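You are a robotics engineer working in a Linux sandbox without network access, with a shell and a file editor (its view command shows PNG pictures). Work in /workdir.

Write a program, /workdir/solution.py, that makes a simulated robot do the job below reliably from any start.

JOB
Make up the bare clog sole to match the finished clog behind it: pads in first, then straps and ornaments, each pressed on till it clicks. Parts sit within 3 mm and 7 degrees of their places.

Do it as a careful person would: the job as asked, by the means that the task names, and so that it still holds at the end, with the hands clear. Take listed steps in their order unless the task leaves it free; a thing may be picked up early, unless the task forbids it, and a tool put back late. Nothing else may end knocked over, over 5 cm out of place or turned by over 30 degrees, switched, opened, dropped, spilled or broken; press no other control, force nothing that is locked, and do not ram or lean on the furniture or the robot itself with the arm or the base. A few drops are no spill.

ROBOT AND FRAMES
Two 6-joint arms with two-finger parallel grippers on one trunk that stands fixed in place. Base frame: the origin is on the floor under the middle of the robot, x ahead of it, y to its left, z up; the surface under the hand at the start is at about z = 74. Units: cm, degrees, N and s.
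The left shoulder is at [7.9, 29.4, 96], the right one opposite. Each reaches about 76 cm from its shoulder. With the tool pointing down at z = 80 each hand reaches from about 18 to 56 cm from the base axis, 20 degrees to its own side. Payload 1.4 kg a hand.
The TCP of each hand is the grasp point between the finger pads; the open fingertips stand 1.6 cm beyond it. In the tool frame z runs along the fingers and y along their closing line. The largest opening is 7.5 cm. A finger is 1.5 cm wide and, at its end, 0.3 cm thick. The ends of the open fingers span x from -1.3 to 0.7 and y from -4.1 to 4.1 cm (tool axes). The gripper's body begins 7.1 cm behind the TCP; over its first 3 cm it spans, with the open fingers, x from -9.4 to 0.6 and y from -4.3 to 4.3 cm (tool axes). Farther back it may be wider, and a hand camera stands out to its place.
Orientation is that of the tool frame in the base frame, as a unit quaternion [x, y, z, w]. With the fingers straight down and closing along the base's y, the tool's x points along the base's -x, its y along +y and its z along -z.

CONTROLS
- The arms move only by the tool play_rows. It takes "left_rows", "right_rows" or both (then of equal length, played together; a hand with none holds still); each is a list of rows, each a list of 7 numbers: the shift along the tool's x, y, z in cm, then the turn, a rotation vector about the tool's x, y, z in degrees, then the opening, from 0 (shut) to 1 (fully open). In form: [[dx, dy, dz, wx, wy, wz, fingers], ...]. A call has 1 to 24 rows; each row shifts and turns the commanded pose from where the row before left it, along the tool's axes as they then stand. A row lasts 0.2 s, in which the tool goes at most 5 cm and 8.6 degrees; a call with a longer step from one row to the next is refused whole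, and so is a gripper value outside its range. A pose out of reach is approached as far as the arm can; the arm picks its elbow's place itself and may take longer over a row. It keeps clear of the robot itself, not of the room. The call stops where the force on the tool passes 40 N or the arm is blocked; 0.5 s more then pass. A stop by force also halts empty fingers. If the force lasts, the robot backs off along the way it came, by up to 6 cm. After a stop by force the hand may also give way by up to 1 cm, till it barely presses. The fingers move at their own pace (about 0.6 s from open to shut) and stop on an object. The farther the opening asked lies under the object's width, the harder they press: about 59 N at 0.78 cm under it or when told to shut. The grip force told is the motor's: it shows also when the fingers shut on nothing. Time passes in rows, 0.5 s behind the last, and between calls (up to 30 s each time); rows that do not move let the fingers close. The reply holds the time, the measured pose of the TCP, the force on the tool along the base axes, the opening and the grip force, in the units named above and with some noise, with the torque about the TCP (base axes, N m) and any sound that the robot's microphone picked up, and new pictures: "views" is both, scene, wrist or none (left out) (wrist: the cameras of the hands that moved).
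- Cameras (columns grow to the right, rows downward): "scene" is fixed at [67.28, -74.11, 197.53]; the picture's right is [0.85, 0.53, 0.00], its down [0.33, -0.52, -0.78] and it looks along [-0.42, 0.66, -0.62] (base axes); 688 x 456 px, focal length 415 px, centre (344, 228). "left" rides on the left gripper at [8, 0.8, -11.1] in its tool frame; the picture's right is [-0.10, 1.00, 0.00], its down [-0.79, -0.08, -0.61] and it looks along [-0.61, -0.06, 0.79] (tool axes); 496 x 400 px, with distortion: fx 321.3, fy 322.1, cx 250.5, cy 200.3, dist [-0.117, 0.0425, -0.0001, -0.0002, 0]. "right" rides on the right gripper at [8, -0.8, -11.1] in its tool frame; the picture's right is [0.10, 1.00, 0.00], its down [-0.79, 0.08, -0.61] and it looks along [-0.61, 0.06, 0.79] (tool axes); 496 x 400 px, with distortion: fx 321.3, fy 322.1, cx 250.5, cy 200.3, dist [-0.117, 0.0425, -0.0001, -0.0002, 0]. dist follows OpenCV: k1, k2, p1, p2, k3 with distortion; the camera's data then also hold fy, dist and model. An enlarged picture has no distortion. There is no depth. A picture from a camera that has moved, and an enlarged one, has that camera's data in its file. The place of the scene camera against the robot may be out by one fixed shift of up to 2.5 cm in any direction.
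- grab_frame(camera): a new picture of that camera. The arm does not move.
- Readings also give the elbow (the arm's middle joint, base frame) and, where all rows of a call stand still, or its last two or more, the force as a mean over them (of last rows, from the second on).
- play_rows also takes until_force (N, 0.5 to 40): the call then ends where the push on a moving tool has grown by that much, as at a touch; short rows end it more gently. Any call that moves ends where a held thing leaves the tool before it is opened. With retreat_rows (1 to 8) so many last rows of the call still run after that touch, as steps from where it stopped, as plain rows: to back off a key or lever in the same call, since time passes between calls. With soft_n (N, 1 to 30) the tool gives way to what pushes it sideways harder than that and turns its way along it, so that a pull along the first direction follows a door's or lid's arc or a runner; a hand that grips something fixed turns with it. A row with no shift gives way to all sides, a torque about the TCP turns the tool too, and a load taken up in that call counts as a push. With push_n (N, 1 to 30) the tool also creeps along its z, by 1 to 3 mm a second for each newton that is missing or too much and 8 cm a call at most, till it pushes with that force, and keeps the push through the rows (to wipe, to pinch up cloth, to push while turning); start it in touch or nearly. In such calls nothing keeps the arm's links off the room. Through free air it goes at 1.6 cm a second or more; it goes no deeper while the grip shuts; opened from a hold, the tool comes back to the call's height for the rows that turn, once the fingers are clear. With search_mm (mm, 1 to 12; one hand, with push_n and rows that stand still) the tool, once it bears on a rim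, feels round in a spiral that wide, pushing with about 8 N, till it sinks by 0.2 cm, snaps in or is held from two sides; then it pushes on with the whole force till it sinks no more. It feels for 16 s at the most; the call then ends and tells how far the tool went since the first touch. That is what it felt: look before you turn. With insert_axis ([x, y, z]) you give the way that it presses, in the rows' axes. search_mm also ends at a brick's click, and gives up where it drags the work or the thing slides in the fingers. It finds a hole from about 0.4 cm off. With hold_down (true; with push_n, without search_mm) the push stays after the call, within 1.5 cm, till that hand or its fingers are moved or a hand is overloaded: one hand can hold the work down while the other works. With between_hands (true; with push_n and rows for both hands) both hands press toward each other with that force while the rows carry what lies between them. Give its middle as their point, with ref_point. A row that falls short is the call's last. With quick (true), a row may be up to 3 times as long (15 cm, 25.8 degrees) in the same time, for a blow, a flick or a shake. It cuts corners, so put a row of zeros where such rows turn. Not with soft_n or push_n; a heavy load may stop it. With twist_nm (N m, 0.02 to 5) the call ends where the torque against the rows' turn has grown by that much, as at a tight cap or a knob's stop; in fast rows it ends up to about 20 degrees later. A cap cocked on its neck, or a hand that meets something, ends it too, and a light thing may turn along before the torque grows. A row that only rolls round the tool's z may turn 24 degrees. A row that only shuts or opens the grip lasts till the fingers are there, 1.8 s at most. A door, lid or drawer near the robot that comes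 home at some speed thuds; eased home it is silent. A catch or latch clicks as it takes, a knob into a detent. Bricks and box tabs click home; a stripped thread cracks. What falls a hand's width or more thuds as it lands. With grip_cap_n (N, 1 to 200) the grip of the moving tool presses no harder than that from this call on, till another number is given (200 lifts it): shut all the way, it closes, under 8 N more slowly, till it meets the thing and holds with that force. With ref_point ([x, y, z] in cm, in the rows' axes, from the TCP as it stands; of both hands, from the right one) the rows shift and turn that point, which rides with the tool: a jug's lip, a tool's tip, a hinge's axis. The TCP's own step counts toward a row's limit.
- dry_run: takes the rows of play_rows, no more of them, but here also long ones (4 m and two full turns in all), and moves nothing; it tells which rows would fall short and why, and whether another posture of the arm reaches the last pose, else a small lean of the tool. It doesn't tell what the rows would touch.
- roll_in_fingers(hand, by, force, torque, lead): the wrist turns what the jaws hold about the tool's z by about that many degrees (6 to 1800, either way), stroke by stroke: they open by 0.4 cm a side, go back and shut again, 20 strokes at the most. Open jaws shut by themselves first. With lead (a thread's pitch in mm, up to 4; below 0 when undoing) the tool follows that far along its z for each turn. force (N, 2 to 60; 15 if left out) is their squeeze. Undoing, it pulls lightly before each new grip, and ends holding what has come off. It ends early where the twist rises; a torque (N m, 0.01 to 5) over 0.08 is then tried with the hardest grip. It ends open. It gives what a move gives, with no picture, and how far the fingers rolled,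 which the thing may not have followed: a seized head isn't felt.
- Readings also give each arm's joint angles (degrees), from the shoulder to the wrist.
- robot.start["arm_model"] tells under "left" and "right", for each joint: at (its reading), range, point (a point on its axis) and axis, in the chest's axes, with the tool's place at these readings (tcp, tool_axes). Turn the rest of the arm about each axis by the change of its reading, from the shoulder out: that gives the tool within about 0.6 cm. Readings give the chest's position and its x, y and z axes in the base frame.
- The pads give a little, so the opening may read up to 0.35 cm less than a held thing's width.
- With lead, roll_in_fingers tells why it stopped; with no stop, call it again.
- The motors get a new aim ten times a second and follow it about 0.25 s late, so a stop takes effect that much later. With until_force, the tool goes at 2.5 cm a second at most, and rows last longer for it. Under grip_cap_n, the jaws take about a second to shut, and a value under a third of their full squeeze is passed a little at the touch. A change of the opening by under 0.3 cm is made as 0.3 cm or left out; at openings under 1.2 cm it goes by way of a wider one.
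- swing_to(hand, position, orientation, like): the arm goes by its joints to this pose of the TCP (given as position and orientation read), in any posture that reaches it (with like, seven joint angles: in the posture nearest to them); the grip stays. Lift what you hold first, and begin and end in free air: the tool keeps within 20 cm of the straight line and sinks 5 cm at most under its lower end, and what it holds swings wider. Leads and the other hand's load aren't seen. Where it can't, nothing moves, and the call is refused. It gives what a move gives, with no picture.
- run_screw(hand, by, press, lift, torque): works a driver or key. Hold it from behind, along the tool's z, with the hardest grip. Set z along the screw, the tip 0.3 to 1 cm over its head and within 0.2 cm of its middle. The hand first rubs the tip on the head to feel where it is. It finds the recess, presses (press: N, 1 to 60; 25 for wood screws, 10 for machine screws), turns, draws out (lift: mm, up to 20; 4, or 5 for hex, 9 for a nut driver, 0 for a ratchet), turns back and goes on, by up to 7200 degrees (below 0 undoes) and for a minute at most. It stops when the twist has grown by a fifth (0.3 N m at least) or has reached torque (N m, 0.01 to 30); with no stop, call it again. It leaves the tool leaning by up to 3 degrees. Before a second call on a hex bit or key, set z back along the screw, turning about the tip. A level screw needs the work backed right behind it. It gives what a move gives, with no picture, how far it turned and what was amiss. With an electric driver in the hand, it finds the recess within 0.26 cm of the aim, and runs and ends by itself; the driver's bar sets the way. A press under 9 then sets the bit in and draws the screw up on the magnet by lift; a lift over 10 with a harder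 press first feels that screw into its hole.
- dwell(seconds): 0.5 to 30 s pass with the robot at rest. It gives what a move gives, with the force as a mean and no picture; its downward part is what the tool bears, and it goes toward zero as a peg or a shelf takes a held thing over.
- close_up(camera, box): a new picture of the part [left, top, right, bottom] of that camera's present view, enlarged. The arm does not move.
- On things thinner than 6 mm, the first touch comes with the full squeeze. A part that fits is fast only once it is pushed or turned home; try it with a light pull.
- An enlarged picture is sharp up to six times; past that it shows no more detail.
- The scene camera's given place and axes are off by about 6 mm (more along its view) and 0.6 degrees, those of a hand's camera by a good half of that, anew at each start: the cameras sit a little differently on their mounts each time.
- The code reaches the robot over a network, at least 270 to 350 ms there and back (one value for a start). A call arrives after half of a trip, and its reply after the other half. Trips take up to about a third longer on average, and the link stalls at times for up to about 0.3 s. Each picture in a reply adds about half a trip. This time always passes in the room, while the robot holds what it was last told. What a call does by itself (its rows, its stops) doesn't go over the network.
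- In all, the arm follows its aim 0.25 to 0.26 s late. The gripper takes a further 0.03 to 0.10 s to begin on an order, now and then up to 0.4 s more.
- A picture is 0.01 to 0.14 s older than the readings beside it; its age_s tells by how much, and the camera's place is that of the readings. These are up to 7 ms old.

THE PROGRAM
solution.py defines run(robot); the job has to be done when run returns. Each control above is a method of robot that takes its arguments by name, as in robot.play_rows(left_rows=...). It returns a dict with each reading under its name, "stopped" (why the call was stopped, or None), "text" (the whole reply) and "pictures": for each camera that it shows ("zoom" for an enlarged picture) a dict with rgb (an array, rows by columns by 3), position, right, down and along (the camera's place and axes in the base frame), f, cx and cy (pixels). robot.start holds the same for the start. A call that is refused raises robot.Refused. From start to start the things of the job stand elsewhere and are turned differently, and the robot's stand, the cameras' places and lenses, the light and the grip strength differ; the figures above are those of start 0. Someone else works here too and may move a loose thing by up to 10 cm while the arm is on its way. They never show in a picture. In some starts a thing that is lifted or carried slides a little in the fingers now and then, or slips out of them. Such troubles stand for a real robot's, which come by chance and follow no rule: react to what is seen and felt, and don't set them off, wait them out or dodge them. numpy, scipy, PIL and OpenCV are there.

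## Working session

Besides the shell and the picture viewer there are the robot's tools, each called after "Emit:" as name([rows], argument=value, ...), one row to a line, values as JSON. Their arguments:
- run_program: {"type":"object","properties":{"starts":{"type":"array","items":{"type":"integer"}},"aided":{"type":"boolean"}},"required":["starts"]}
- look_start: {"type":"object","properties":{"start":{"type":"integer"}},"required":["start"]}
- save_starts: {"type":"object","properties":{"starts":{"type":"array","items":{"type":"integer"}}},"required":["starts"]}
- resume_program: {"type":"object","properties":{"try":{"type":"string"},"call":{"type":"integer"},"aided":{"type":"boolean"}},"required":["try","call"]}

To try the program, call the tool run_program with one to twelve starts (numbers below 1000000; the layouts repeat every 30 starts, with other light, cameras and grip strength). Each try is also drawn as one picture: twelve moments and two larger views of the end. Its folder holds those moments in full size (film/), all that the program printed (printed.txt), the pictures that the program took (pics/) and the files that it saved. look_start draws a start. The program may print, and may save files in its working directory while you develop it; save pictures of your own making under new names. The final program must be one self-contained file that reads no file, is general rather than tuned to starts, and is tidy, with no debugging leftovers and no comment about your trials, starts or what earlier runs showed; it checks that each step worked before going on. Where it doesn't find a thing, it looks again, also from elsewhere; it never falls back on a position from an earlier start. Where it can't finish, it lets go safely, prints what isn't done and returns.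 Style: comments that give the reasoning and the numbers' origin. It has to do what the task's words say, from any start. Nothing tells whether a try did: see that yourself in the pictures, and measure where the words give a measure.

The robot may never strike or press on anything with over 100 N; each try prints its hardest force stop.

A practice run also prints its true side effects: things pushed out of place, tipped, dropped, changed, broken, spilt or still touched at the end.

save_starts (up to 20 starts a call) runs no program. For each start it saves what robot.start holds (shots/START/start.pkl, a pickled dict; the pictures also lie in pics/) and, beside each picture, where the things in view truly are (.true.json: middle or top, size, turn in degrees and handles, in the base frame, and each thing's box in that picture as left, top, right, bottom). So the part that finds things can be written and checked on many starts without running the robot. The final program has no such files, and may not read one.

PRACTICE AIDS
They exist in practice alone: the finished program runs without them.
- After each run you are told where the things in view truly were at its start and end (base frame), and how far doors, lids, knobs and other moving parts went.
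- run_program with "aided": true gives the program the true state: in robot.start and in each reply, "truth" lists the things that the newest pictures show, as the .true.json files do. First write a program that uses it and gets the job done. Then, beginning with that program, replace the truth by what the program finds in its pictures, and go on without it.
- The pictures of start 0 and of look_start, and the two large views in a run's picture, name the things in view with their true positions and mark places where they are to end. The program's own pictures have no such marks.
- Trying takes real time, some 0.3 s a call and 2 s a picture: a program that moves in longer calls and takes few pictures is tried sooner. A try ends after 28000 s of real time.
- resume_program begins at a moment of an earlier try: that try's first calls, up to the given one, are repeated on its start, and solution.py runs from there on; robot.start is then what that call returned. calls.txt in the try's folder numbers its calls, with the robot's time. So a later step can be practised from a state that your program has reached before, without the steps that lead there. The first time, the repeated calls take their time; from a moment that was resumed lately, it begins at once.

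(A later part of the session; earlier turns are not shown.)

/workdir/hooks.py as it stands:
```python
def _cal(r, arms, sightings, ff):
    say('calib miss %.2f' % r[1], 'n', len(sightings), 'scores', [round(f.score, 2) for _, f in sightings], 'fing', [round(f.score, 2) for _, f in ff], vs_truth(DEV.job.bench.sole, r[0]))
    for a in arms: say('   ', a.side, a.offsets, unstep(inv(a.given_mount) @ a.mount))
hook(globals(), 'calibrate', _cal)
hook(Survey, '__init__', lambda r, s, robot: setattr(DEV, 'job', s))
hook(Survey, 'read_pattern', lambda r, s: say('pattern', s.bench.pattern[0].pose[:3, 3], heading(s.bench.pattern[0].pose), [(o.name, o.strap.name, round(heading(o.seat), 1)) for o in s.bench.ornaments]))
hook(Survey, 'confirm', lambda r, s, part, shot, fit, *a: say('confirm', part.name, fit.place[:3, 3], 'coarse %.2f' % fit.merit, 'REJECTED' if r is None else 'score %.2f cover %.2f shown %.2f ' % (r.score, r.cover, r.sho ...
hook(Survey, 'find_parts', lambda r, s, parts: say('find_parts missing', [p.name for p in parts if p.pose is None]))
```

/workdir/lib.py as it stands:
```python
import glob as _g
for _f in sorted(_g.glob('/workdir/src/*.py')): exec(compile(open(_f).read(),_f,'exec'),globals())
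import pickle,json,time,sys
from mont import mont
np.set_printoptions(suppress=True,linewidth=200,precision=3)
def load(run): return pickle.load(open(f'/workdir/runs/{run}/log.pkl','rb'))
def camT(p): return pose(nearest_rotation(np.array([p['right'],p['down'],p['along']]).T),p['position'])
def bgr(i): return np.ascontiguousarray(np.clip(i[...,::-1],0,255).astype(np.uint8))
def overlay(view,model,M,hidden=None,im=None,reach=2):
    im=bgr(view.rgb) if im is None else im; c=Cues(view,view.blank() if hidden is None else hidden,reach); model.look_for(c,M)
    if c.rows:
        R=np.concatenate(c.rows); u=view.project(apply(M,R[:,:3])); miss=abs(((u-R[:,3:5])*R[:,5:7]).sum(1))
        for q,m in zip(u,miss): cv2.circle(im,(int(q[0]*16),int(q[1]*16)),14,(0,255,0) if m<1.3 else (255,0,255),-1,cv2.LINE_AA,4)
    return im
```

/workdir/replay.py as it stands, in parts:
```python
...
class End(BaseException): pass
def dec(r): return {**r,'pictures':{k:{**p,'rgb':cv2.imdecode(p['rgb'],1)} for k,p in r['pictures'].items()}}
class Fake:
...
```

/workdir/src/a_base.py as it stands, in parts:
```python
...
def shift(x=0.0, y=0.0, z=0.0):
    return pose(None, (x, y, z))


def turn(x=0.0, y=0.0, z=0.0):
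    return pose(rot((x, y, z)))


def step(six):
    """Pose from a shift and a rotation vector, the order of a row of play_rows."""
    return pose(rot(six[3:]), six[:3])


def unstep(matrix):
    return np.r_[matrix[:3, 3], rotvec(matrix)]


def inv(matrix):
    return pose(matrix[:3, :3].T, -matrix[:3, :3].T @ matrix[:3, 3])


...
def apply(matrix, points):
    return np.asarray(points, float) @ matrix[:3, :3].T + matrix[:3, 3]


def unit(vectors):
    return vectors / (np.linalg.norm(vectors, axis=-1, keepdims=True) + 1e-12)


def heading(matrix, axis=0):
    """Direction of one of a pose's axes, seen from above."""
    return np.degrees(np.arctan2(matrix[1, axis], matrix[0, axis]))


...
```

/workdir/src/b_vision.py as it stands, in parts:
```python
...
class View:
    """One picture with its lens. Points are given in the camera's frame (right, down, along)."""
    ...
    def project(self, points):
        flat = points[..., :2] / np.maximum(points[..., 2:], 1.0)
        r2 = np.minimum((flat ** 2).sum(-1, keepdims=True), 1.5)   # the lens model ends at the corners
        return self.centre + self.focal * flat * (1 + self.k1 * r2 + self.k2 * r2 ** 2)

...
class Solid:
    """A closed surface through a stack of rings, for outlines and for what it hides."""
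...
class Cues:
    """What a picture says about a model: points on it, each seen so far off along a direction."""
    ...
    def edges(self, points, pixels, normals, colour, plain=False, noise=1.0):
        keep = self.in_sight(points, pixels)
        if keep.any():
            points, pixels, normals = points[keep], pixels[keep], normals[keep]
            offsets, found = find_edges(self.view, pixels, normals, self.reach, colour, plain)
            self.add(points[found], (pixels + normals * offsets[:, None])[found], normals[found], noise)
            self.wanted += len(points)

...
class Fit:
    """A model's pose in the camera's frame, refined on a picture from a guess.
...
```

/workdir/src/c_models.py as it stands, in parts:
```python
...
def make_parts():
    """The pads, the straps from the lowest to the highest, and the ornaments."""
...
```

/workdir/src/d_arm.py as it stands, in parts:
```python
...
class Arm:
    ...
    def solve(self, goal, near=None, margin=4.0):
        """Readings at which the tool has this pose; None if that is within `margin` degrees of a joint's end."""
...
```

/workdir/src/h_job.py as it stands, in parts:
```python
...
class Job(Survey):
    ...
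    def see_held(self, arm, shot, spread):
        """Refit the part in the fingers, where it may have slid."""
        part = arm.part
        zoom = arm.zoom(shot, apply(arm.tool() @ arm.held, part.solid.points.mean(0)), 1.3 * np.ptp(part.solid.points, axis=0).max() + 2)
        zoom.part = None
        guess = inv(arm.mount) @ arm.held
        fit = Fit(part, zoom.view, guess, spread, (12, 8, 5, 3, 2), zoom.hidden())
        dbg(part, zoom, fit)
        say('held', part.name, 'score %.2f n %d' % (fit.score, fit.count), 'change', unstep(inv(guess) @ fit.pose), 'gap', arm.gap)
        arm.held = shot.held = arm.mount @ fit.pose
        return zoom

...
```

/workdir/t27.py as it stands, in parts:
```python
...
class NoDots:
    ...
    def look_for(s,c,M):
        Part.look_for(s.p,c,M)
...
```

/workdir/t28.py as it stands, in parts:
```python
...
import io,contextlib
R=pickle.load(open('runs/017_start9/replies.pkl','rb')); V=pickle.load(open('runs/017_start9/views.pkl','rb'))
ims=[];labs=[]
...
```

View /workdir/v/a.png

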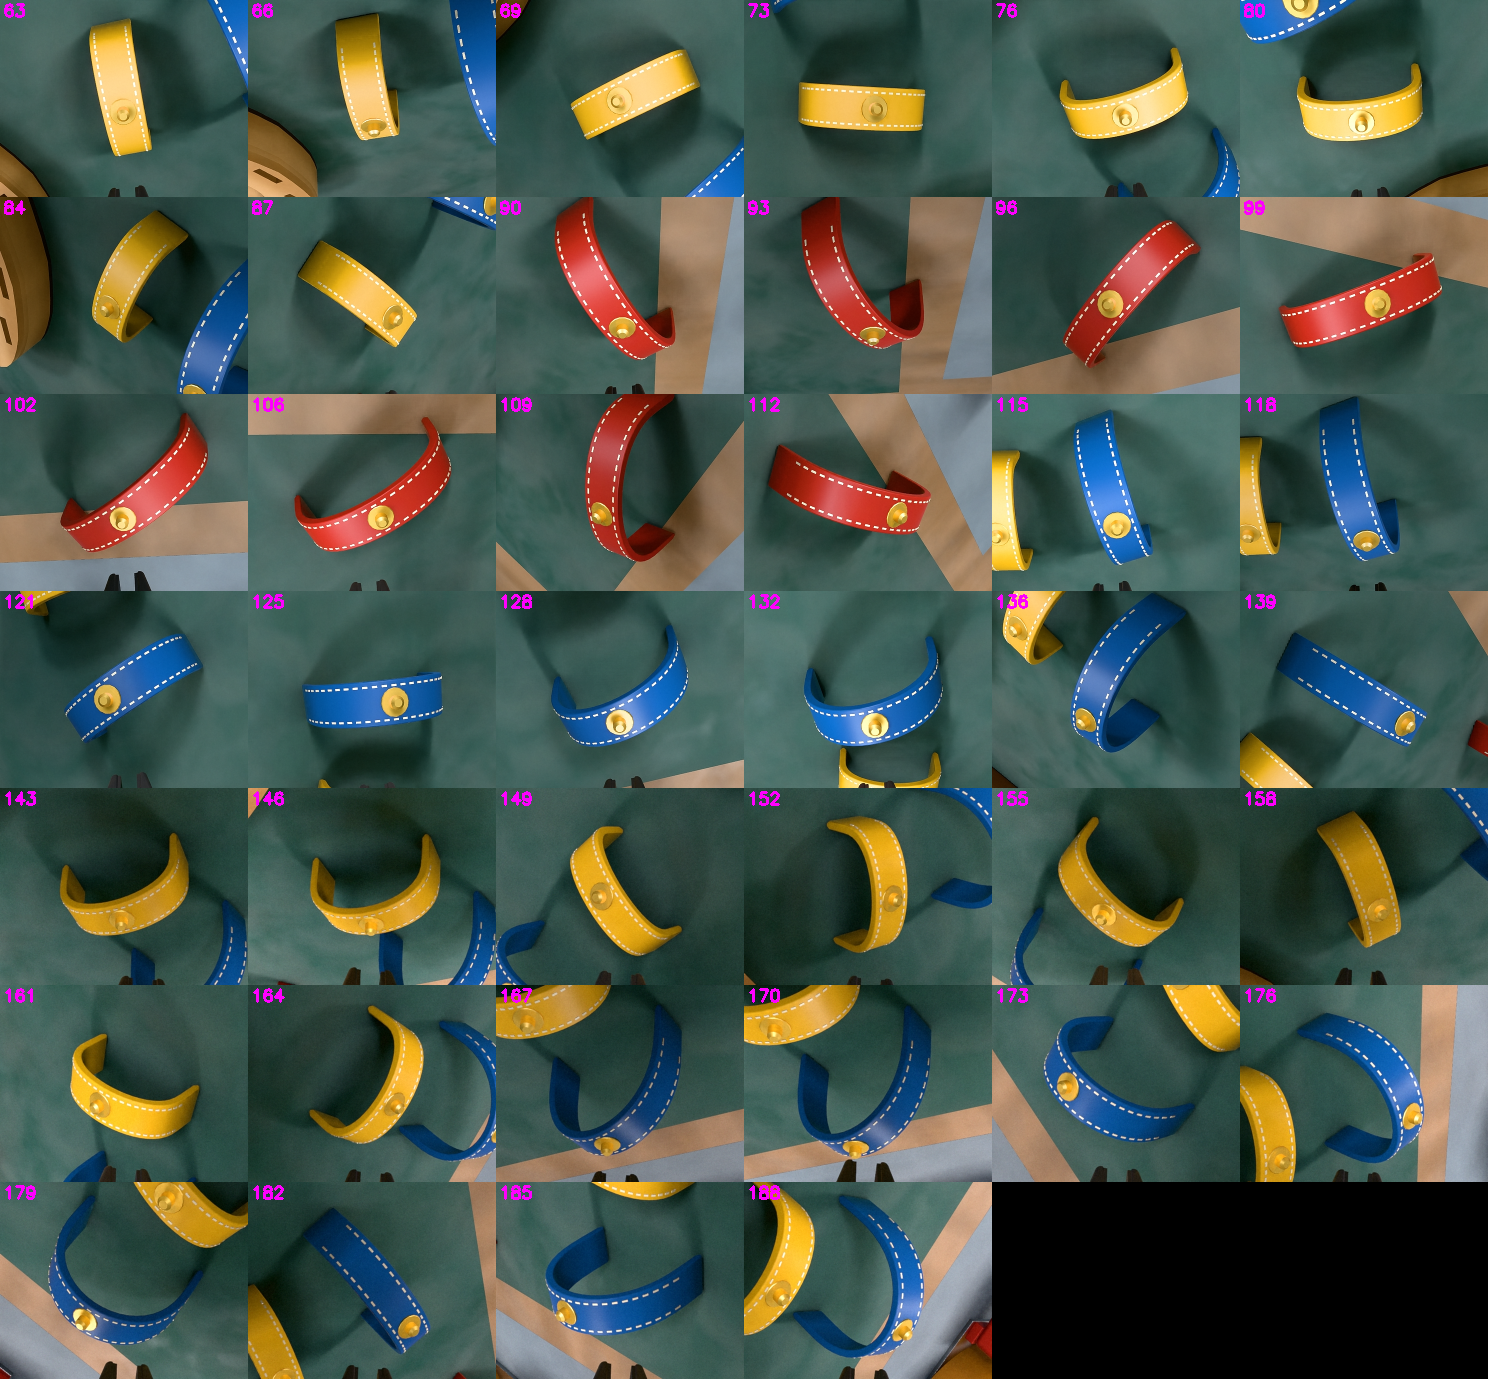

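```bash
cd /workdir && cat > t29.py <<'E'
from replay import *
from scipy.optimize import least_squares
R=pickle.load(open('runs/017_start9/replies.pkl','rb')); V=pickle.load(open('runs/017_start9/views.pkl','rb'))
def arch(a,leg,b,p,t):
    t=np.radians(t); s=np.maximum(np.sin(t),1e-9)
    return np.c_[a*np.cos(t),leg+b*s**p], unit(np.c_[b*p*s**(p-1)*np.cos(t),a*s])
def shape(q,g):
    a,leg,b=q; p,side,off,th,ch,cz,w,cw,step_=g
    m,o=arch(a,leg,b,p,np.linspace(0,180,25)); m=np.vstack([(a,0),(a,cz),m,(-a,cz),(-a,0)]); o=np.vstack([(1,0),(1,0),o,(-1,0),(-1,0)])
    sec=np.array([(w,th-.045),(w-.045,th),(-w+.045,th),(-w,th-.045),(-w,-th+.045),(-w+.045,-th),(w-.045,-th),(w,-th+.045)])
    tp=np.r_[1-ch/th,np.ones(len(m)-2),1-ch/th]; tw=np.r_[1-cw,np.ones(len(m)-2),1-cw]
    rings=np.array([np.c_[sec[:,0]*kw,mm+k*sec[:,1:]*oo] for mm,oo,k,kw in zip(m,o,tp,tw)])
    m,o=arch(a,leg,b,p,90+step_*np.arange(-12,13))
    return rings,np.vstack([np.c_[np.full(25,s),m+off*o] for s in(-side,side)]),np.tile(np.c_[np.zeros(25),o],(2,1))
def allp(q,g):
    rings,st,_=shape(q,g); caps=np.repeat(rings.mean(1,keepdims=True),8,1)
    return np.vstack([np.concatenate([caps[:1],rings,caps[-1:]]).reshape(-1,3),st])
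cols=['yellow','red','blue']; Q=np.array([[2.983,1.5,2.17],[3.995,1.5,3.24],[3.365,1.6,4.33]]); G=np.array([.8,.752,.22,.2,.1,.12,1,.02,7.2]); G0=G.copy(); GS=np.array([.1,.05,.03,.02,.05,.1,.002,.05,.1])
parts={s.colour:s for s in make_parts()[1]}; obs=[]
for n,c,cam,P,h in V:
    v=View(dec(R[n][2])['pictures']['zoom']); h=np.unpackbits(h).reshape(400,496)
    M=Fit(parts[c],v,inv(cam)@P,(.5,.5,.3,1,1,3),(20,12,8,5,5,5),h).pose
    obs.append([n,cols.index(c),v,h,M,cam])
for it,reach in enumerate((5,4,3,2,2,2)):
    data=[]
    for ci,c in enumerate(cols):
        s=parts[c]; rings,s.stitches,s.stitch_normals=shape(Q[ci],G); s.solid=Solid(rings)
    for o in obs:
        n,ci,v,h,M,cam=o; s=parts[cols[ci]]
        g=cam@M; g=shift(*g[:2,3],74)@turn(z=heading(g)); f=Fit(s,v,inv(cam)@g,(.5,.5,.3,.5,.5,3),(reach,min(reach,3),2),h,start=M); o[4]=M=f.pose
        c=Cues(v,h,min(reach,3)); s.look_for(c,M); Rw=np.concatenate(c.rows); A=allp(Q[ci],G); ns=len(s.solid.points)
        E=np.vstack([s.solid.edges[:,:2],np.repeat(np.arange(ns,ns+50)[:,None],2,1)]); a=A[E[:,0]]; d=A[E[:,1]]-a
        t=np.clip(((Rw[:,None,:3]-a)*d).sum(2)/((d*d).sum(1)+1e-9),0,1); j=np.linalg.norm(a+t[...,None]*d-Rw[:,None,:3],axis=2).argmin(1)
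        data.append((E[j],t[np.arange(len(j)),j][:,None],Rw,inv(cam)@g,f.score))
    def res(x,full=True):
        Qq=x[:9].reshape(3,3); Gg=x[9:18]; X=x[18:].reshape(-1,6); A=[allp(q,Gg) for q in Qq]; out=[]
        for o,(E,t,Rw,g,_),xx in zip(obs,data,X):
            M=o[4]@step(xx); P=A[o[1]][E[:,0]]*(1-t)+A[o[1]][E[:,1]]*t
            out.append(((o[2].project(apply(M,P))-Rw[:,3:5])*Rw[:,5:7]).sum(1)/np.maximum(Rw[:,7],.6)); out.append(unstep(inv(g)@M)/(9,9,.15,.4,.4,99))
        return np.r_[np.concatenate(out),(Gg-G0)/GS]
    x=np.r_[Q.ravel(),G,np.zeros(6*len(obs))]
    from scipy.sparse import lil_matrix
    sp=lil_matrix((len(res(x)),len(x)),dtype=int); sp[:,:18]=1; k=0
    for i,d in enumerate(data): m=len(d[2])+6; sp[k:k+m,18+6*i:24+6*i]=1; k+=m
    for _ in range(3):
        from scipy.optimize._numdiff import approx_derivative
        r=res(x); J=approx_derivative(res,x,sparsity=sp,abs_step=1e-5,method='2-point').toarray(); w=1/(1+(r/.7)**2); w[-9:]=1
        x=x-np.linalg.solve(J.T*w@J,J.T@(w*r))
    Q=x[:9].reshape(3,3); G=x[9:18]
    for o,xx in zip(obs,x[18:].reshape(-1,6)): o[4]=o[4]@step(xx)
    print(Q.ravel(),G,'med %.3f'%np.median(abs(res(x))),'score %.2f'%np.mean([d[4] for d in data]))
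for ci in range(3): print(cols[ci],np.array([(o[5]@o[4])[2,3]-74 for o in obs if o[1]==ci]).round(2),np.array([d[4] for o,d in zip(obs,data) if o[1]==ci]).round(2))
E
python3 t29.py
```

```text
Traceback (most recent call last):
  File "/workdir/t29.py", line 21, in <module>
    v=View(dec(R[n][2])['pictures']['zoom']); h=np.unpackbits(h).reshape(400,496)
                                                ~~~~~~~~~~~~~~~~~~~~~~~~^^^^^^^^^
ValueError: cannot reshape array of size 195424 into shape (400,496)
```

```bash
cd /workdir && wc -l src/*.py dev.py hooks.py && cat build.sh
```

```text
  106 src/a_base.py
  254 src/b_vision.py
  172 src/c_models.py
  270 src/d_arm.py
  118 src/e_find.py
  205 src/f_plan.py
  201 src/g_survey.py
  146 src/h_job.py
   62 dev.py
    8 hooks.py
 1542 total
#!/bin/sh
# ./build.sh -> final program ; ./build.sh dev -> with logging harness
cd /workdir
if [ "$1" = dev ]; then cat src/*.py dev.py hooks.py > solution.py; else cat src/*.py > solution.py; fi
python3 -m py_compile solution.py
```

```bash
cd /workdir && cat src/a_base.py src/b_vision.py
```

```text
"""Make up a clog: two pads, three straps, three ornaments, each pressed home on the bare sole.

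The fits have 0.5 mm of play while the arms are off by a centimetre, so nothing is placed by
dead reckoning. Every part and the sole have a small 3-D model that is fitted to the hand camera's
pictures; part and seat are measured in the same picture and the difference is steered to zero.
Units are cm, degrees and newtons. A pose is a 4 x 4 matrix.
"""
import cv2
import numpy as np
from scipy.optimize import least_squares
from scipy.spatial.transform import Rotation


class Setback(Exception):
    """A step didn't work out; the part is looked for afresh and tried again."""


# ----------------------------------------------------------------------------- geometry


def rot(vector):
    """Rotation matrix of a rotation vector in degrees."""
    return cv2.Rodrigues(np.radians(np.asarray(vector, float)))[0]


def rotvec(matrix):
    return Rotation.from_matrix(matrix[:3, :3]).as_rotvec(degrees=True)


def pose(matrix=None, place=(0, 0, 0)):
    out = np.eye(4)
    if matrix is not None:
        out[:3, :3] = matrix[:3, :3]
    out[:3, 3] = place
    return out


def shift(x=0.0, y=0.0, z=0.0):
    return pose(None, (x, y, z))


def turn(x=0.0, y=0.0, z=0.0):
    return pose(rot((x, y, z)))


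def step(six):
    """Pose from a shift and a rotation vector, the order of a row of play_rows."""
    return pose(rot(six[3:]), six[:3])


def unstep(matrix):
    return np.r_[matrix[:3, 3], rotvec(matrix)]


def inv(matrix):
    return pose(matrix[:3, :3].T, -matrix[:3, :3].T @ matrix[:3, 3])


def difference(goal, now):
    """Shift and turn, in the base axes, that take one pose to another."""
    return np.r_[goal[:3, 3] - now[:3, 3], rotvec(goal[:3, :3] @ now[:3, :3].T)]


def apply(matrix, points):
    return np.asarray(points, float) @ matrix[:3, :3].T + matrix[:3, 3]


def unit(vectors):
    return vectors / (np.linalg.norm(vectors, axis=-1, keepdims=True) + 1e-12)


def heading(matrix, axis=0):
    """Direction of one of a pose's axes, seen from above."""
    return np.degrees(np.arctan2(matrix[1, axis], matrix[0, axis]))


def lean(matrix):
    """Angle between a pose's z and the vertical."""
    return np.degrees(np.arccos(np.clip(matrix[2, 2], -1, 1)))


def wrap(angle, period=360.0):
    return (angle + period / 2) % period - period / 2


def nearest_rotation(matrix):
    u, _, v = np.linalg.svd(matrix)
    return u @ v


def along_line(points, gap):
    """Points about `gap` apart on a polyline, with its direction at each."""
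    points = np.asarray(points, float)
    pieces = np.diff(points, axis=0)
    ends = np.r_[0, np.cumsum(np.linalg.norm(pieces, axis=1))]
    count = max(1, round(ends[-1] / gap))
    at = (np.arange(count) + 0.5) * ends[-1] / count
    i = np.searchsorted(ends, at) - 1
    return points[i] + pieces[i] * ((at - ends[i]) / np.diff(ends)[i])[:, None], unit(pieces[i])


def ellipse(a, b, count=48):
    angle = np.linspace(0, 2 * np.pi, count, endpoint=False)
    return np.c_[a * np.cos(angle), b * np.sin(angle)]


# ----------------------------------------------------------------------------- pictures


class View:
    """One picture with its lens. Points are given in the camera's frame (right, down, along)."""

    def __init__(self, picture):
        self.rgb = cv2.GaussianBlur(picture["rgb"].astype(np.float32), (0, 0), 0.6)
        self.focal = np.array([picture["f"], picture.get("fy", picture["f"])])
        self.centre = np.array([picture["cx"], picture["cy"]])
        self.k1, self.k2 = picture["dist"][:2] if "dist" in picture else (0.0, 0.0)
        self.size = np.array(self.rgb.shape[1::-1])
        self.dots = None

    def project(self, points):
        flat = points[..., :2] / np.maximum(points[..., 2:], 1.0)
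        r2 = np.minimum((flat ** 2).sum(-1, keepdims=True), 1.5)   # the lens model ends at the corners
        return self.centre + self.focal * flat * (1 + self.k1 * r2 + self.k2 * r2 ** 2)

    def rays(self, pixels):
        seen = flat = (np.asarray(pixels, float) - self.centre) / self.focal
        for _ in range(6):
            r2 = (flat ** 2).sum(-1, keepdims=True)
            flat = seen / (1 + self.k1 * r2 + self.k2 * r2 ** 2)
        return np.concatenate([flat, np.ones_like(flat[..., :1])], -1)

    def holds(self, pixels, margin=4):
        return ((pixels > margin) & (pixels < self.size - 1 - margin)).all(-1)

    def blank(self):
        return np.zeros(self.rgb.shape[:2], np.uint8)

    def bright_dots(self):
        """Centres of the small pale specks in the picture: the straps' stitches."""
        if self.dots is None:
            pale = self.rgb.min(2)
            speck = cv2.morphologyEx(pale, cv2.MORPH_TOPHAT, np.ones((13, 13)))
            half = cv2.dilate(speck, np.ones((7, 7))) / 2
            _, labels, stats, _ = cv2.connectedComponentsWithStats(((speck > half) & (half > 8)).astype(np.uint8))
            weight = (speck - half + 1).ravel()
            sums = [np.bincount(labels.ravel(), weight * k)[1:]
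                    for k in (*np.indices(pale.shape).reshape(2, -1)[::-1], 1)]
            sized = (stats[1:, 4] >= 3) & (stats[1:, 4] < 300)
            self.dots = (np.c_[sums[0], sums[1]] / sums[2][:, None])[sized]
        return self.dots


def sample(image, pixels):
    """Bilinear samples of an image at an array of pixels of any shape."""
    if pixels.size == 0:
        return np.zeros(pixels.shape[:-1] + image.shape[2:], image.dtype)
    grid = pixels.astype(np.float32).reshape(-1, pixels.shape[-2], 2)
    out = cv2.remap(image, grid, None, cv2.INTER_LINEAR, borderMode=cv2.BORDER_REPLICATE)
    return out.reshape(pixels.shape[:-1] + image.shape[2:])


def likeness(colour, rgb):
    """How much pixels look like a material, 0 to 1.

    The tests use differences over the sum of the channels, which shade and exposure leave alone;
    each limit lies about midway between the material and the mat or wood that it is seen against.
    """
    r, g, b = np.moveaxis(rgb, -1, 0)
    total = r + g + b + 30
    warm, sunny = (r - g) / total, (g - b) / total
    if colour == "mat":
        margin = np.minimum(-warm - 0.035, sunny + 0.035)
    elif colour == "wood":
        margin = np.minimum(np.minimum(warm - 0.015, sunny - 0.02), (total - 230) / 1500)
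    elif colour == "pad":
        margin = np.minimum(np.minimum(warm - sunny - 0.05, 0.16 + 2 * sunny - warm), (520 - total) / 1500)
    elif colour == "red":
        margin = warm - 2 * np.abs(sunny) - 0.12
    elif colour == "blue":
        margin = np.minimum(-sunny - 0.07, -warm - sunny - 0.13)
    elif colour == "yellow":
        margin = np.minimum(np.minimum(sunny - warm - 0.01, warm + 0.025), sunny - 0.035)
    elif colour == "white":
        margin = np.minimum((np.minimum(r, b) - 135) / 900, 0.075 - np.abs(warm) - np.abs(sunny))
    elif colour == "bright":
        margin = np.minimum(warm + 0.04, (r - 130) / 900)
    else:       # the dark grey fingers
        margin = np.minimum(warm + 0.05, (330 - total) / 1500)
    return 1 / (1 + np.exp(np.clip(-50 * margin, -30, 30)))


def find_edges(view, pixels, normals, reach, colour, plain=False):
    """Where, along each outward normal, the material ends: offsets in pixels, and which were found.

    A plain edge is one where the material only has to get darker (a rim of the wooden sole).
    Colour picks the edge; its place is the peak of the plain gradient, which has no bias.
    """
    offsets = np.arange(-reach - 3, reach + 3.01, 0.5)
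    line = pixels[:, None] + normals[:, None] * offsets[None, :, None]
    sideways = normals[:, None, ::-1] * (1, -1)
    strip = sum(sample(view.rgb, line + k * sideways) for k in (-1, 0, 1)) / 3
    alike, fall = likeness(colour, strip), strip[:, 4:-8] - strip[:, 8:-4]
    if plain:
        slope, trust = fall.sum(2) / 1.7, alike[:, :-12]
    else:
        slope, trust = np.linalg.norm(fall, axis=2), alike[:, :-12] * (1 - 0.6 * alike[:, 12:])
    offsets, i = offsets[6:-6], np.arange(len(pixels))
    best = np.sqrt(np.maximum(slope, 0)) * trust * np.exp(-0.5 * (offsets / reach) ** 2)
    k = np.clip(best.argmax(1), 1, len(offsets) - 2)
    trusted = trust[i, k] > 0.25
    for _ in range(3):
        k = np.clip(k + np.sign(slope[i, k + 1] - slope[i, k - 1]).astype(int)
                    * (np.maximum(slope[i, k + 1], slope[i, k - 1]) > slope[i, k]), 1, len(offsets) - 2)
    before, peak, after = slope[i, k - 1], slope[i, k], slope[i, k + 1]
    fraction = np.clip(0.5 * (before - after) / np.minimum(before - 2 * peak + after, -1e-6), -1, 1)
    return offsets[k] + 0.5 * fraction, trusted & (peak > 6) & (peak >= before) & (peak >= after)


class Solid:
    """A closed surface through a stack of rings, for outlines and for what it hides."""

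    def __init__(self, rings):
        rings = np.asarray(rings, float)
        caps = np.repeat(rings.mean(1, keepdims=True), rings.shape[1], 1)
        rings = np.concatenate([caps[:1], rings, caps[-1:]])
        self.points = rings.reshape(-1, 3)
        here = np.arange(len(self.points)).reshape(rings.shape[:2])
        beside = np.roll(here, -1, 1)
        self.faces = np.stack([here[:-1], beside[:-1], beside[1:], here[1:]], -1).reshape(-1, 4)
        corners = self.points[self.faces]
        self.middles = corners.mean(1)
        normals = np.cross(corners[:, 2] - corners[:, 0], corners[:, 3] - corners[:, 1])
        self.normals = unit(normals) * np.sign((normals * self.middles).sum())
        face = here[:-1]
        # Each edge: its two points, then the two faces that meet in it.
        self.edges = np.concatenate([
            np.stack([here[1:-1], beside[1:-1], face[:-1], face[1:]], -1).reshape(-1, 4),
            np.stack([here[1:-2], here[2:-1], face[1:-1], np.roll(face, 1, 1)[1:-1]], -1).reshape(-1, 4)])

    @classmethod
    def prism(cls, outline, levels):
        """An outline drawn up through (height, scale) levels."""
        return cls([np.c_[outline * scale, np.full(len(outline), z)] for z, scale in levels])

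    def facing(self, seen_at):
        return ((self.middles - inv(seen_at)[:3, 3]) * self.normals).sum(1) < 0

    def paint(self, view, seen_at, mask):
        pixels = np.round(view.project(apply(seen_at, self.points)) * 16).astype(np.int32)
        for corners in pixels[self.faces[self.facing(seen_at)]]:
            cv2.fillConvexPoly(mask, corners, 1, cv2.LINE_8, 4)
        return mask

    def outline(self, view, seen_at):
        """Points on the outline every 5 pixels: on the solid, in the picture, and their outward normals."""
        facing = self.facing(seen_at)
        edges = self.edges[facing[self.edges[:, 2]] != facing[self.edges[:, 3]]]
        pixels = view.project(apply(seen_at, self.points))
        pieces = pixels[edges[:, 1]] - pixels[edges[:, 0]]
        ends = np.r_[0, np.cumsum(np.linalg.norm(pieces, axis=1))]
        at = np.arange(1, ends[-1], np.clip(ends[-1] / 60, 1, 5))
        i = np.searchsorted(ends, at) - 1
        share = ((at - ends[i]) / np.diff(ends)[i])[:, None]
        edges = edges[i]
        points = self.points[edges[:, 0]] * (1 - share) + self.points[edges[:, 1]] * share
        pixels = view.project(apply(seen_at, points))
        bulge = points + 0.01 * (self.normals[edges[:, 2]] + self.normals[edges[:, 3]])
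        normals = unit(pieces[i])[:, ::-1] * (1, -1)
        normals *= np.sign(((view.project(apply(seen_at, bulge)) - pixels) * normals).sum(1))[:, None]
        return points, pixels, normals


class Cues:
    """What a picture says about a model: points on it, each seen so far off along a direction."""

    def __init__(self, view, hidden, reach):
        self.view, self.hidden, self.reach = view, hidden, reach
        self.rows, self.wanted = [], 0
        self.seat = None         # while a seated part adds its cues to the sole's: its place there

    def in_sight(self, points, pixels):
        sunk = False if self.seat is None else apply(self.seat, points)[:, 2] < 0.1
        return self.view.holds(pixels) & (sample(self.hidden, pixels) == 0) & ~np.bool_(sunk)

    def edges(self, points, pixels, normals, colour, plain=False, noise=1.0):
        keep = self.in_sight(points, pixels)
        if keep.any():
            points, pixels, normals = points[keep], pixels[keep], normals[keep]
            offsets, found = find_edges(self.view, pixels, normals, self.reach, colour, plain)
            self.add(points[found], (pixels + normals * offsets[:, None])[found], normals[found], noise)
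            self.wanted += len(points)

    def outline(self, solid, seen_at, colour, noise=1.0):
        points, pixels, normals = solid.outline(self.view, seen_at)
        outer = sample(solid.paint(self.view, seen_at, self.view.blank()), pixels + 2.5 * normals) == 0
        self.edges(points[outer], pixels[outer], normals[outer], colour, noise=noise)

    def rim(self, points, outward, seen_at, colour, plain=True, noise=1.0):
        """An edge of a level face; `outward` lies in the face and points away from its material."""
        pixels = self.view.project(apply(seen_at, points))
        ahead = self.view.project(apply(seen_at, points + 0.01 * np.cross(outward, (0, 0, 1)))) - pixels
        normals = unit(ahead)[:, ::-1] * (1, -1)
        beyond = self.view.project(apply(seen_at, points + 0.01 * outward)) - pixels
        self.edges(points, pixels, normals * np.sign((normals * beyond).sum(1))[:, None], colour, plain, noise)

    def dots(self, points, pixels):
        """Stitches: each takes the nearest speck, and fixes both image axes."""
        specks = self.view.bright_dots()
        keep = self.in_sight(points, pixels)
        if len(specks) and keep.any():
            gaps = np.linalg.norm(pixels[keep, None] - specks, axis=2)
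            near = gaps.min(1) < self.reach
            for axis in np.eye(2):
                self.add(points[keep][near], specks[gaps.argmin(1)[near]], np.tile(axis, (near.sum(), 1)), 0.35)
            self.wanted += 2 * keep.sum()

    def add(self, points, pixels, normals, noise):
        points = points if self.seat is None else apply(self.seat, points)
        self.rows.append(np.c_[points, pixels, normals, np.full(len(points), noise)])


class Fit:
    """A model's pose in the camera's frame, refined on a picture from a guess.

    `spread` says how far the guess may be off, as a step in the model's axes; it keeps whatever the
    picture can't tell near the guess. `score` is the share of the visible features that were found
    where the result puts them, and `count` their number.
    """

    def __init__(self, model, view, guess, spread, reaches, hidden=None, start=None):
        self.pose = guess if start is None else start
        self.score, self.count = 0.0, 0
        hidden = view.blank() if hidden is None else hidden
        stiffness = 1 / np.asarray(spread, float) ** 2
        for reach in reaches:
            cues = Cues(view, hidden, reach)
            model.look_for(cues, self.pose)
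            rows = np.concatenate(cues.rows + [np.zeros((0, 8))])
            if len(rows) < 10:
                self.score, self.count = 0.0, 0
                return
            points, pixels, normals, noise = rows[:, :3], rows[:, 3:5], rows[:, 5:7], rows[:, 7]
            for _ in range(4):
                seen = apply(self.pose, points)
                miss = ((view.project(seen) - pixels) * normals).sum(1)
                pull = normals * view.focal / seen[:, 2:]
                pull = np.c_[pull, -(pull * seen[:, :2]).sum(1) / seen[:, 2]] @ self.pose[:3, :3]
                slopes = np.c_[pull, np.radians(np.cross(points, pull))]
                # Cauchy weights drop false edges; a wide search makes all of them less certain.
                scale = max(0.6, reach / 4)
                weight = 1 / (1 + (miss / scale) ** 2) / (noise * scale * 2) ** 2
                self.information = slopes.T * weight @ slopes + np.diag(stiffness)
                drift = unstep(inv(guess) @ self.pose)
                change = np.linalg.solve(self.information, slopes.T @ (weight * miss) + stiffness * drift)
                self.pose = self.pose @ step(-change)
            self.count = int((np.abs(miss) < 1.3).sum())
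            self.score = self.count / cues.wanted
```

```bash
cd /workdir && cat src/c_models.py
```

```text
# ----------------------------------------------------------------------------- the clog
# All sizes were measured by fitting these same models to close-ups taken from several sides.

BENCH_Z = 74.0
SOLE_HEIGHT, CLOG_HEIGHT = 3.4, 9.6
RISER = (28.0, 12.5, 4.0)          # the block that the finished clog stands on
PLAY = 0.05                        # between a part and the wall of its slot or recess
# The sole's frame lies in its flat top, x towards the toe.
SOLE_OUTLINE = np.array([
    (12.68, 0.26), (12.58, 1.45), (12.27, 2.17), (11.71, 2.75), (10.44, 3.56), (9.06, 4.15), (7.7, 4.47),
    (4.93, 4.84), (3.64, 4.68), (1.89, 4.31), (-1.39, 3.42), (-3.0, 3.03), (-5.34, 3.04), (-6.94, 2.97),
    (-8.53, 2.83), (-10.45, 2.31), (-11.28, 1.94), (-12.01, 1.41), (-12.33, 0.79), (-12.43, -0.1),
    (-12.34, -0.99), (-11.96, -1.68), (-11.33, -2.16), (-9.78, -2.83), (-8.74, -3.16), (-7.46, -3.36),
    (-6.17, -3.49), (-2.97, -3.65), (-0.24, -4.23), (1.63, -4.57), (3.31, -4.81), (5.0, -4.9),
    (7.54, -4.34), (8.97, -3.91), (10.58, -3.1), (11.79, -2.21), (12.24, -1.68), (12.58, -0.97)])
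LYING = shift(z=1.0) @ turn(y=90)  # a strap on its side, its crown towards x


def level_rim(outline, z, gap, hole=False):
    """Points along a closed anticlockwise outline, and at each the direction away from the material."""
    points, ahead = along_line(np.vstack([outline, outline[:1]]), gap)
    outward = ahead[:, ::-1] * ((-1, 1) if hole else (1, -1))
    return np.c_[points, np.full(len(points), z)], np.c_[outward, np.zeros(len(points))]


class Part:
    """A loose part. Its frame lies in the middle of its underside, z up."""

    rests = (np.eye(4),)              # the ways in which it can lie on a level surface

    def __init__(self, name, colour, solid, seat, symmetry):
        self.name, self.colour, self.solid = name, colour, solid
        self.seat = seat              # its place in the sole's frame
        self.symmetry = symmetry      # a turn about z after which it looks the same
        self.height = solid.points[:, 2].max()
        self.boxes = [(solid.points.min(0), solid.points.max(0))]
        self.pose = None              # where it was last seen, in the base frame
        self.seated = False

    def paint(self, view, seen_at, mask):
        return self.solid.paint(view, seen_at, mask)

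    def look_for(self, cues, seen_at):
        cues.outline(self.solid, seen_at, self.colour)


class Pad(Part):
    def __init__(self, name, length, width, x, y):
        self.edge = ellipse(length / 2, width / 2)
        self.width, self.depth = width, 0.6
        super().__init__(name, "pad", Solid.prism(self.edge, [(0, 1), (0.8, 1)]), shift(x, y, -self.depth), 180)

    def holes(self):
        return [self.edge + PLAY * unit(self.edge) + self.seat[:2, 3]]


class Strap(Part):
    """A rigid arch, 2 wide (x) and 0.4 thick: two straight legs under half a superellipse."""

    rests = (np.eye(4), LYING)

    def __init__(self, colour, half_span, leg, rise, x, y):
        self.half_span, self.leg, self.rise = half_span, leg, rise
        self.width, self.depth = 2.0, 0.8
        middle, outward = self.arch(np.linspace(0, 180, 25))
        middle = np.vstack([(half_span, 0), (half_span, 0.12), middle, (-half_span, 0.12), (-half_span, 0)])
        outward = np.vstack([(1, 0), (1, 0), outward, (-1, 0), (-1, 0)])
        section = np.array([(1, .155), (.955, .2), (-.955, .2), (-1, .155),
                            (-1, -.155), (-.955, -.2), (.955, -.2), (1, -.155)])
        taper = np.r_[0.5, np.ones(len(middle) - 2), 0.5]      # the feet are chamfered
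        rings = [np.c_[section[:, 0], m + k * section[:, 1:] * o] for m, o, k in zip(middle, outward, taper)]
        super().__init__(colour + " strap", colour, Solid(rings), shift(x, y, -self.depth), 180)
        # The brass stud for an ornament, and its washer.
        self.stud = Solid.prism(ellipse(0.3, 0.3, 12), [(self.height, 2), (self.height + 0.1, 1), (self.height + 0.55, 1)])
        self.boxes[0][1][2] += 0.55
        # Two rows of 25 stitches, 0.75 to either side and evenly spread over the arch's angle.
        middle, outward = self.arch(90 + 7.2 * np.arange(-12, 13))
        self.stitches = np.vstack([np.c_[np.full(25, side), middle + 0.22 * outward] for side in (-0.752, 0.752)])
        self.stitch_normals = np.tile(np.c_[np.zeros(25), outward], (2, 1))

    def arch(self, angles):
        """Points (y, z) on the arch's middle line, and its outward normals."""
        circle = np.c_[np.cos(np.radians(angles)), np.sin(np.radians(angles))]
        power, radii = 2.2, (self.half_span, self.rise)
        curve = np.sign(circle) * np.abs(circle) ** (2 / power)
        return curve * radii + (0, self.leg), unit(np.sign(curve) * np.abs(curve) ** (power - 1) / radii)

    def holes(self):
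        corners = np.array([(1, 1), (-1, 1), (-1, -1), (1, -1)]) * (1 + PLAY, 0.2 + PLAY)
        return [corners + self.seat[:2, 3] + (0, side * self.half_span) for side in (-1, 1)]

    def paint(self, view, seen_at, mask):
        return self.stud.paint(view, seen_at, super().paint(view, seen_at, mask))

    def look_for(self, cues, seen_at):
        others = cues.hidden
        cues.hidden = others | cv2.dilate(self.stud.paint(cues.view, seen_at, cues.view.blank()), np.ones((5, 5)))
        super().look_for(cues, seen_at)
        seen = apply(seen_at, self.stitches)
        # Stitches count once the outline has settled, if they face the camera and show as separate specks.
        if cues.reach <= 4 and cues.view.focal[0] / seen_at[2, 3] > 22:
            facing = (unit(seen) * (self.stitch_normals @ seen_at[:3, :3].T)).sum(1) < -0.3
            cues.dots(self.stitches[facing], cues.view.project(seen[facing]))
        cues.hidden = others


class Ornament(Part):
    """A button 0.8 high with a low dome on top and a socket for a strap's stud below."""

    def __init__(self, name, colour, edge, symmetry):
        self.depth, self.width = 0.5, np.ptp(edge[:, 1])
        super().__init__(name, colour, Solid.prism(edge, [(0, 1), (0.8, 1)]), None, symmetry)
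        self.rims = level_rim(edge, 0.8, 0.1), level_rim(ellipse(0.485, 0.485), 0.8, 0.15, hole=True)
        self.strap = None

    def look_for(self, cues, seen_at):
        """Its sides are dim, but its flat top is brighter than both its dome and all around it."""
        for rim in self.rims:
            cues.rim(*rim, seen_at, "bright")


def make_parts():
    """The pads, the straps from the lowest to the highest, and the ornaments."""
    angle = np.linspace(0, 2 * np.pi, 72, endpoint=False)
    petals = ellipse(1, 1, 72) * (1.158 + 0.34 * np.abs(np.sin(3 * angle)))[:, None]
    pads = [Pad("long pad", 6.2, 4.0, 5.343, 0.087), Pad("round pad", 5.0, 4.2, -7.885, -0.212)]
    straps = [Strap("yellow", 2.983, 1.53, 2.14, 8.746, 0.16), Strap("red", 3.995, 1.57, 3.175, 4.944, 0.0),
              Strap("blue", 3.365, 1.68, 4.25, 1.144, -0.22)]
    ornaments = [Ornament("brass ornament", "yellow", ellipse(0.84, 0.84, 32), 30) for _ in range(2)]
    return pads, straps, ornaments + [Ornament("flower ornament", "white", petals, 60)]


class Sole:
    """A sole with whatever is already seated on it."""

    def __init__(self, parts):
        self.parts = parts
        self.pose = None
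        self.solid = Solid.prism(SOLE_OUTLINE, [(-SOLE_HEIGHT, 1), (0, 1)])
        self.boxes = [(np.array([x0, -y, -SOLE_HEIGHT]), np.array([x1, y, 0]))
                      for x0, x1, y in ((-12.5, -1.5, 3.7), (-1.5, 10, 4.9), (10, 12.7, 3.6))]
        self.outline = level_rim(SOLE_OUTLINE, 0, 0.4)
        self.rims = {part: [np.concatenate(k) for k in zip(*(level_rim(h, 0, 0.25, True) for h in part.holes()))]
                     for part in parts if not isinstance(part, Ornament)}

    def put(self, place):
        self.pose = place
        for part in self.parts:
            if part.seated:
                part.pose = place @ part.seat

    def paint(self, view, seen_at, mask):
        return self.solid.paint(view, seen_at, mask)

    def look_for(self, cues, seen_at):
        others, covered = cues.hidden, cues.view.blank()
        standing = [part for part in self.parts if part.seated and not isinstance(part, Pad)]
        # Ornaments hide straps, and a strap those that are farther from the camera.
        for part in sorted(standing, key=lambda part: (isinstance(part, Strap),
                                                       np.linalg.norm(apply(seen_at @ part.seat, (0, 0, 3))))):
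            if isinstance(part, Strap):
                cues.seat = part.seat
                part.look_for(cues, seen_at @ part.seat)
                cues.seat = None
            cues.hidden = others | cv2.dilate(part.paint(cues.view, seen_at @ part.seat, covered), np.ones((7, 7)))
        cues.rim(*self.outline, seen_at, "wood", noise=1.5)
        for part, rim in self.rims.items():
            if not part.seated:
                cues.rim(*rim, seen_at, "wood")
        cues.hidden = others
```

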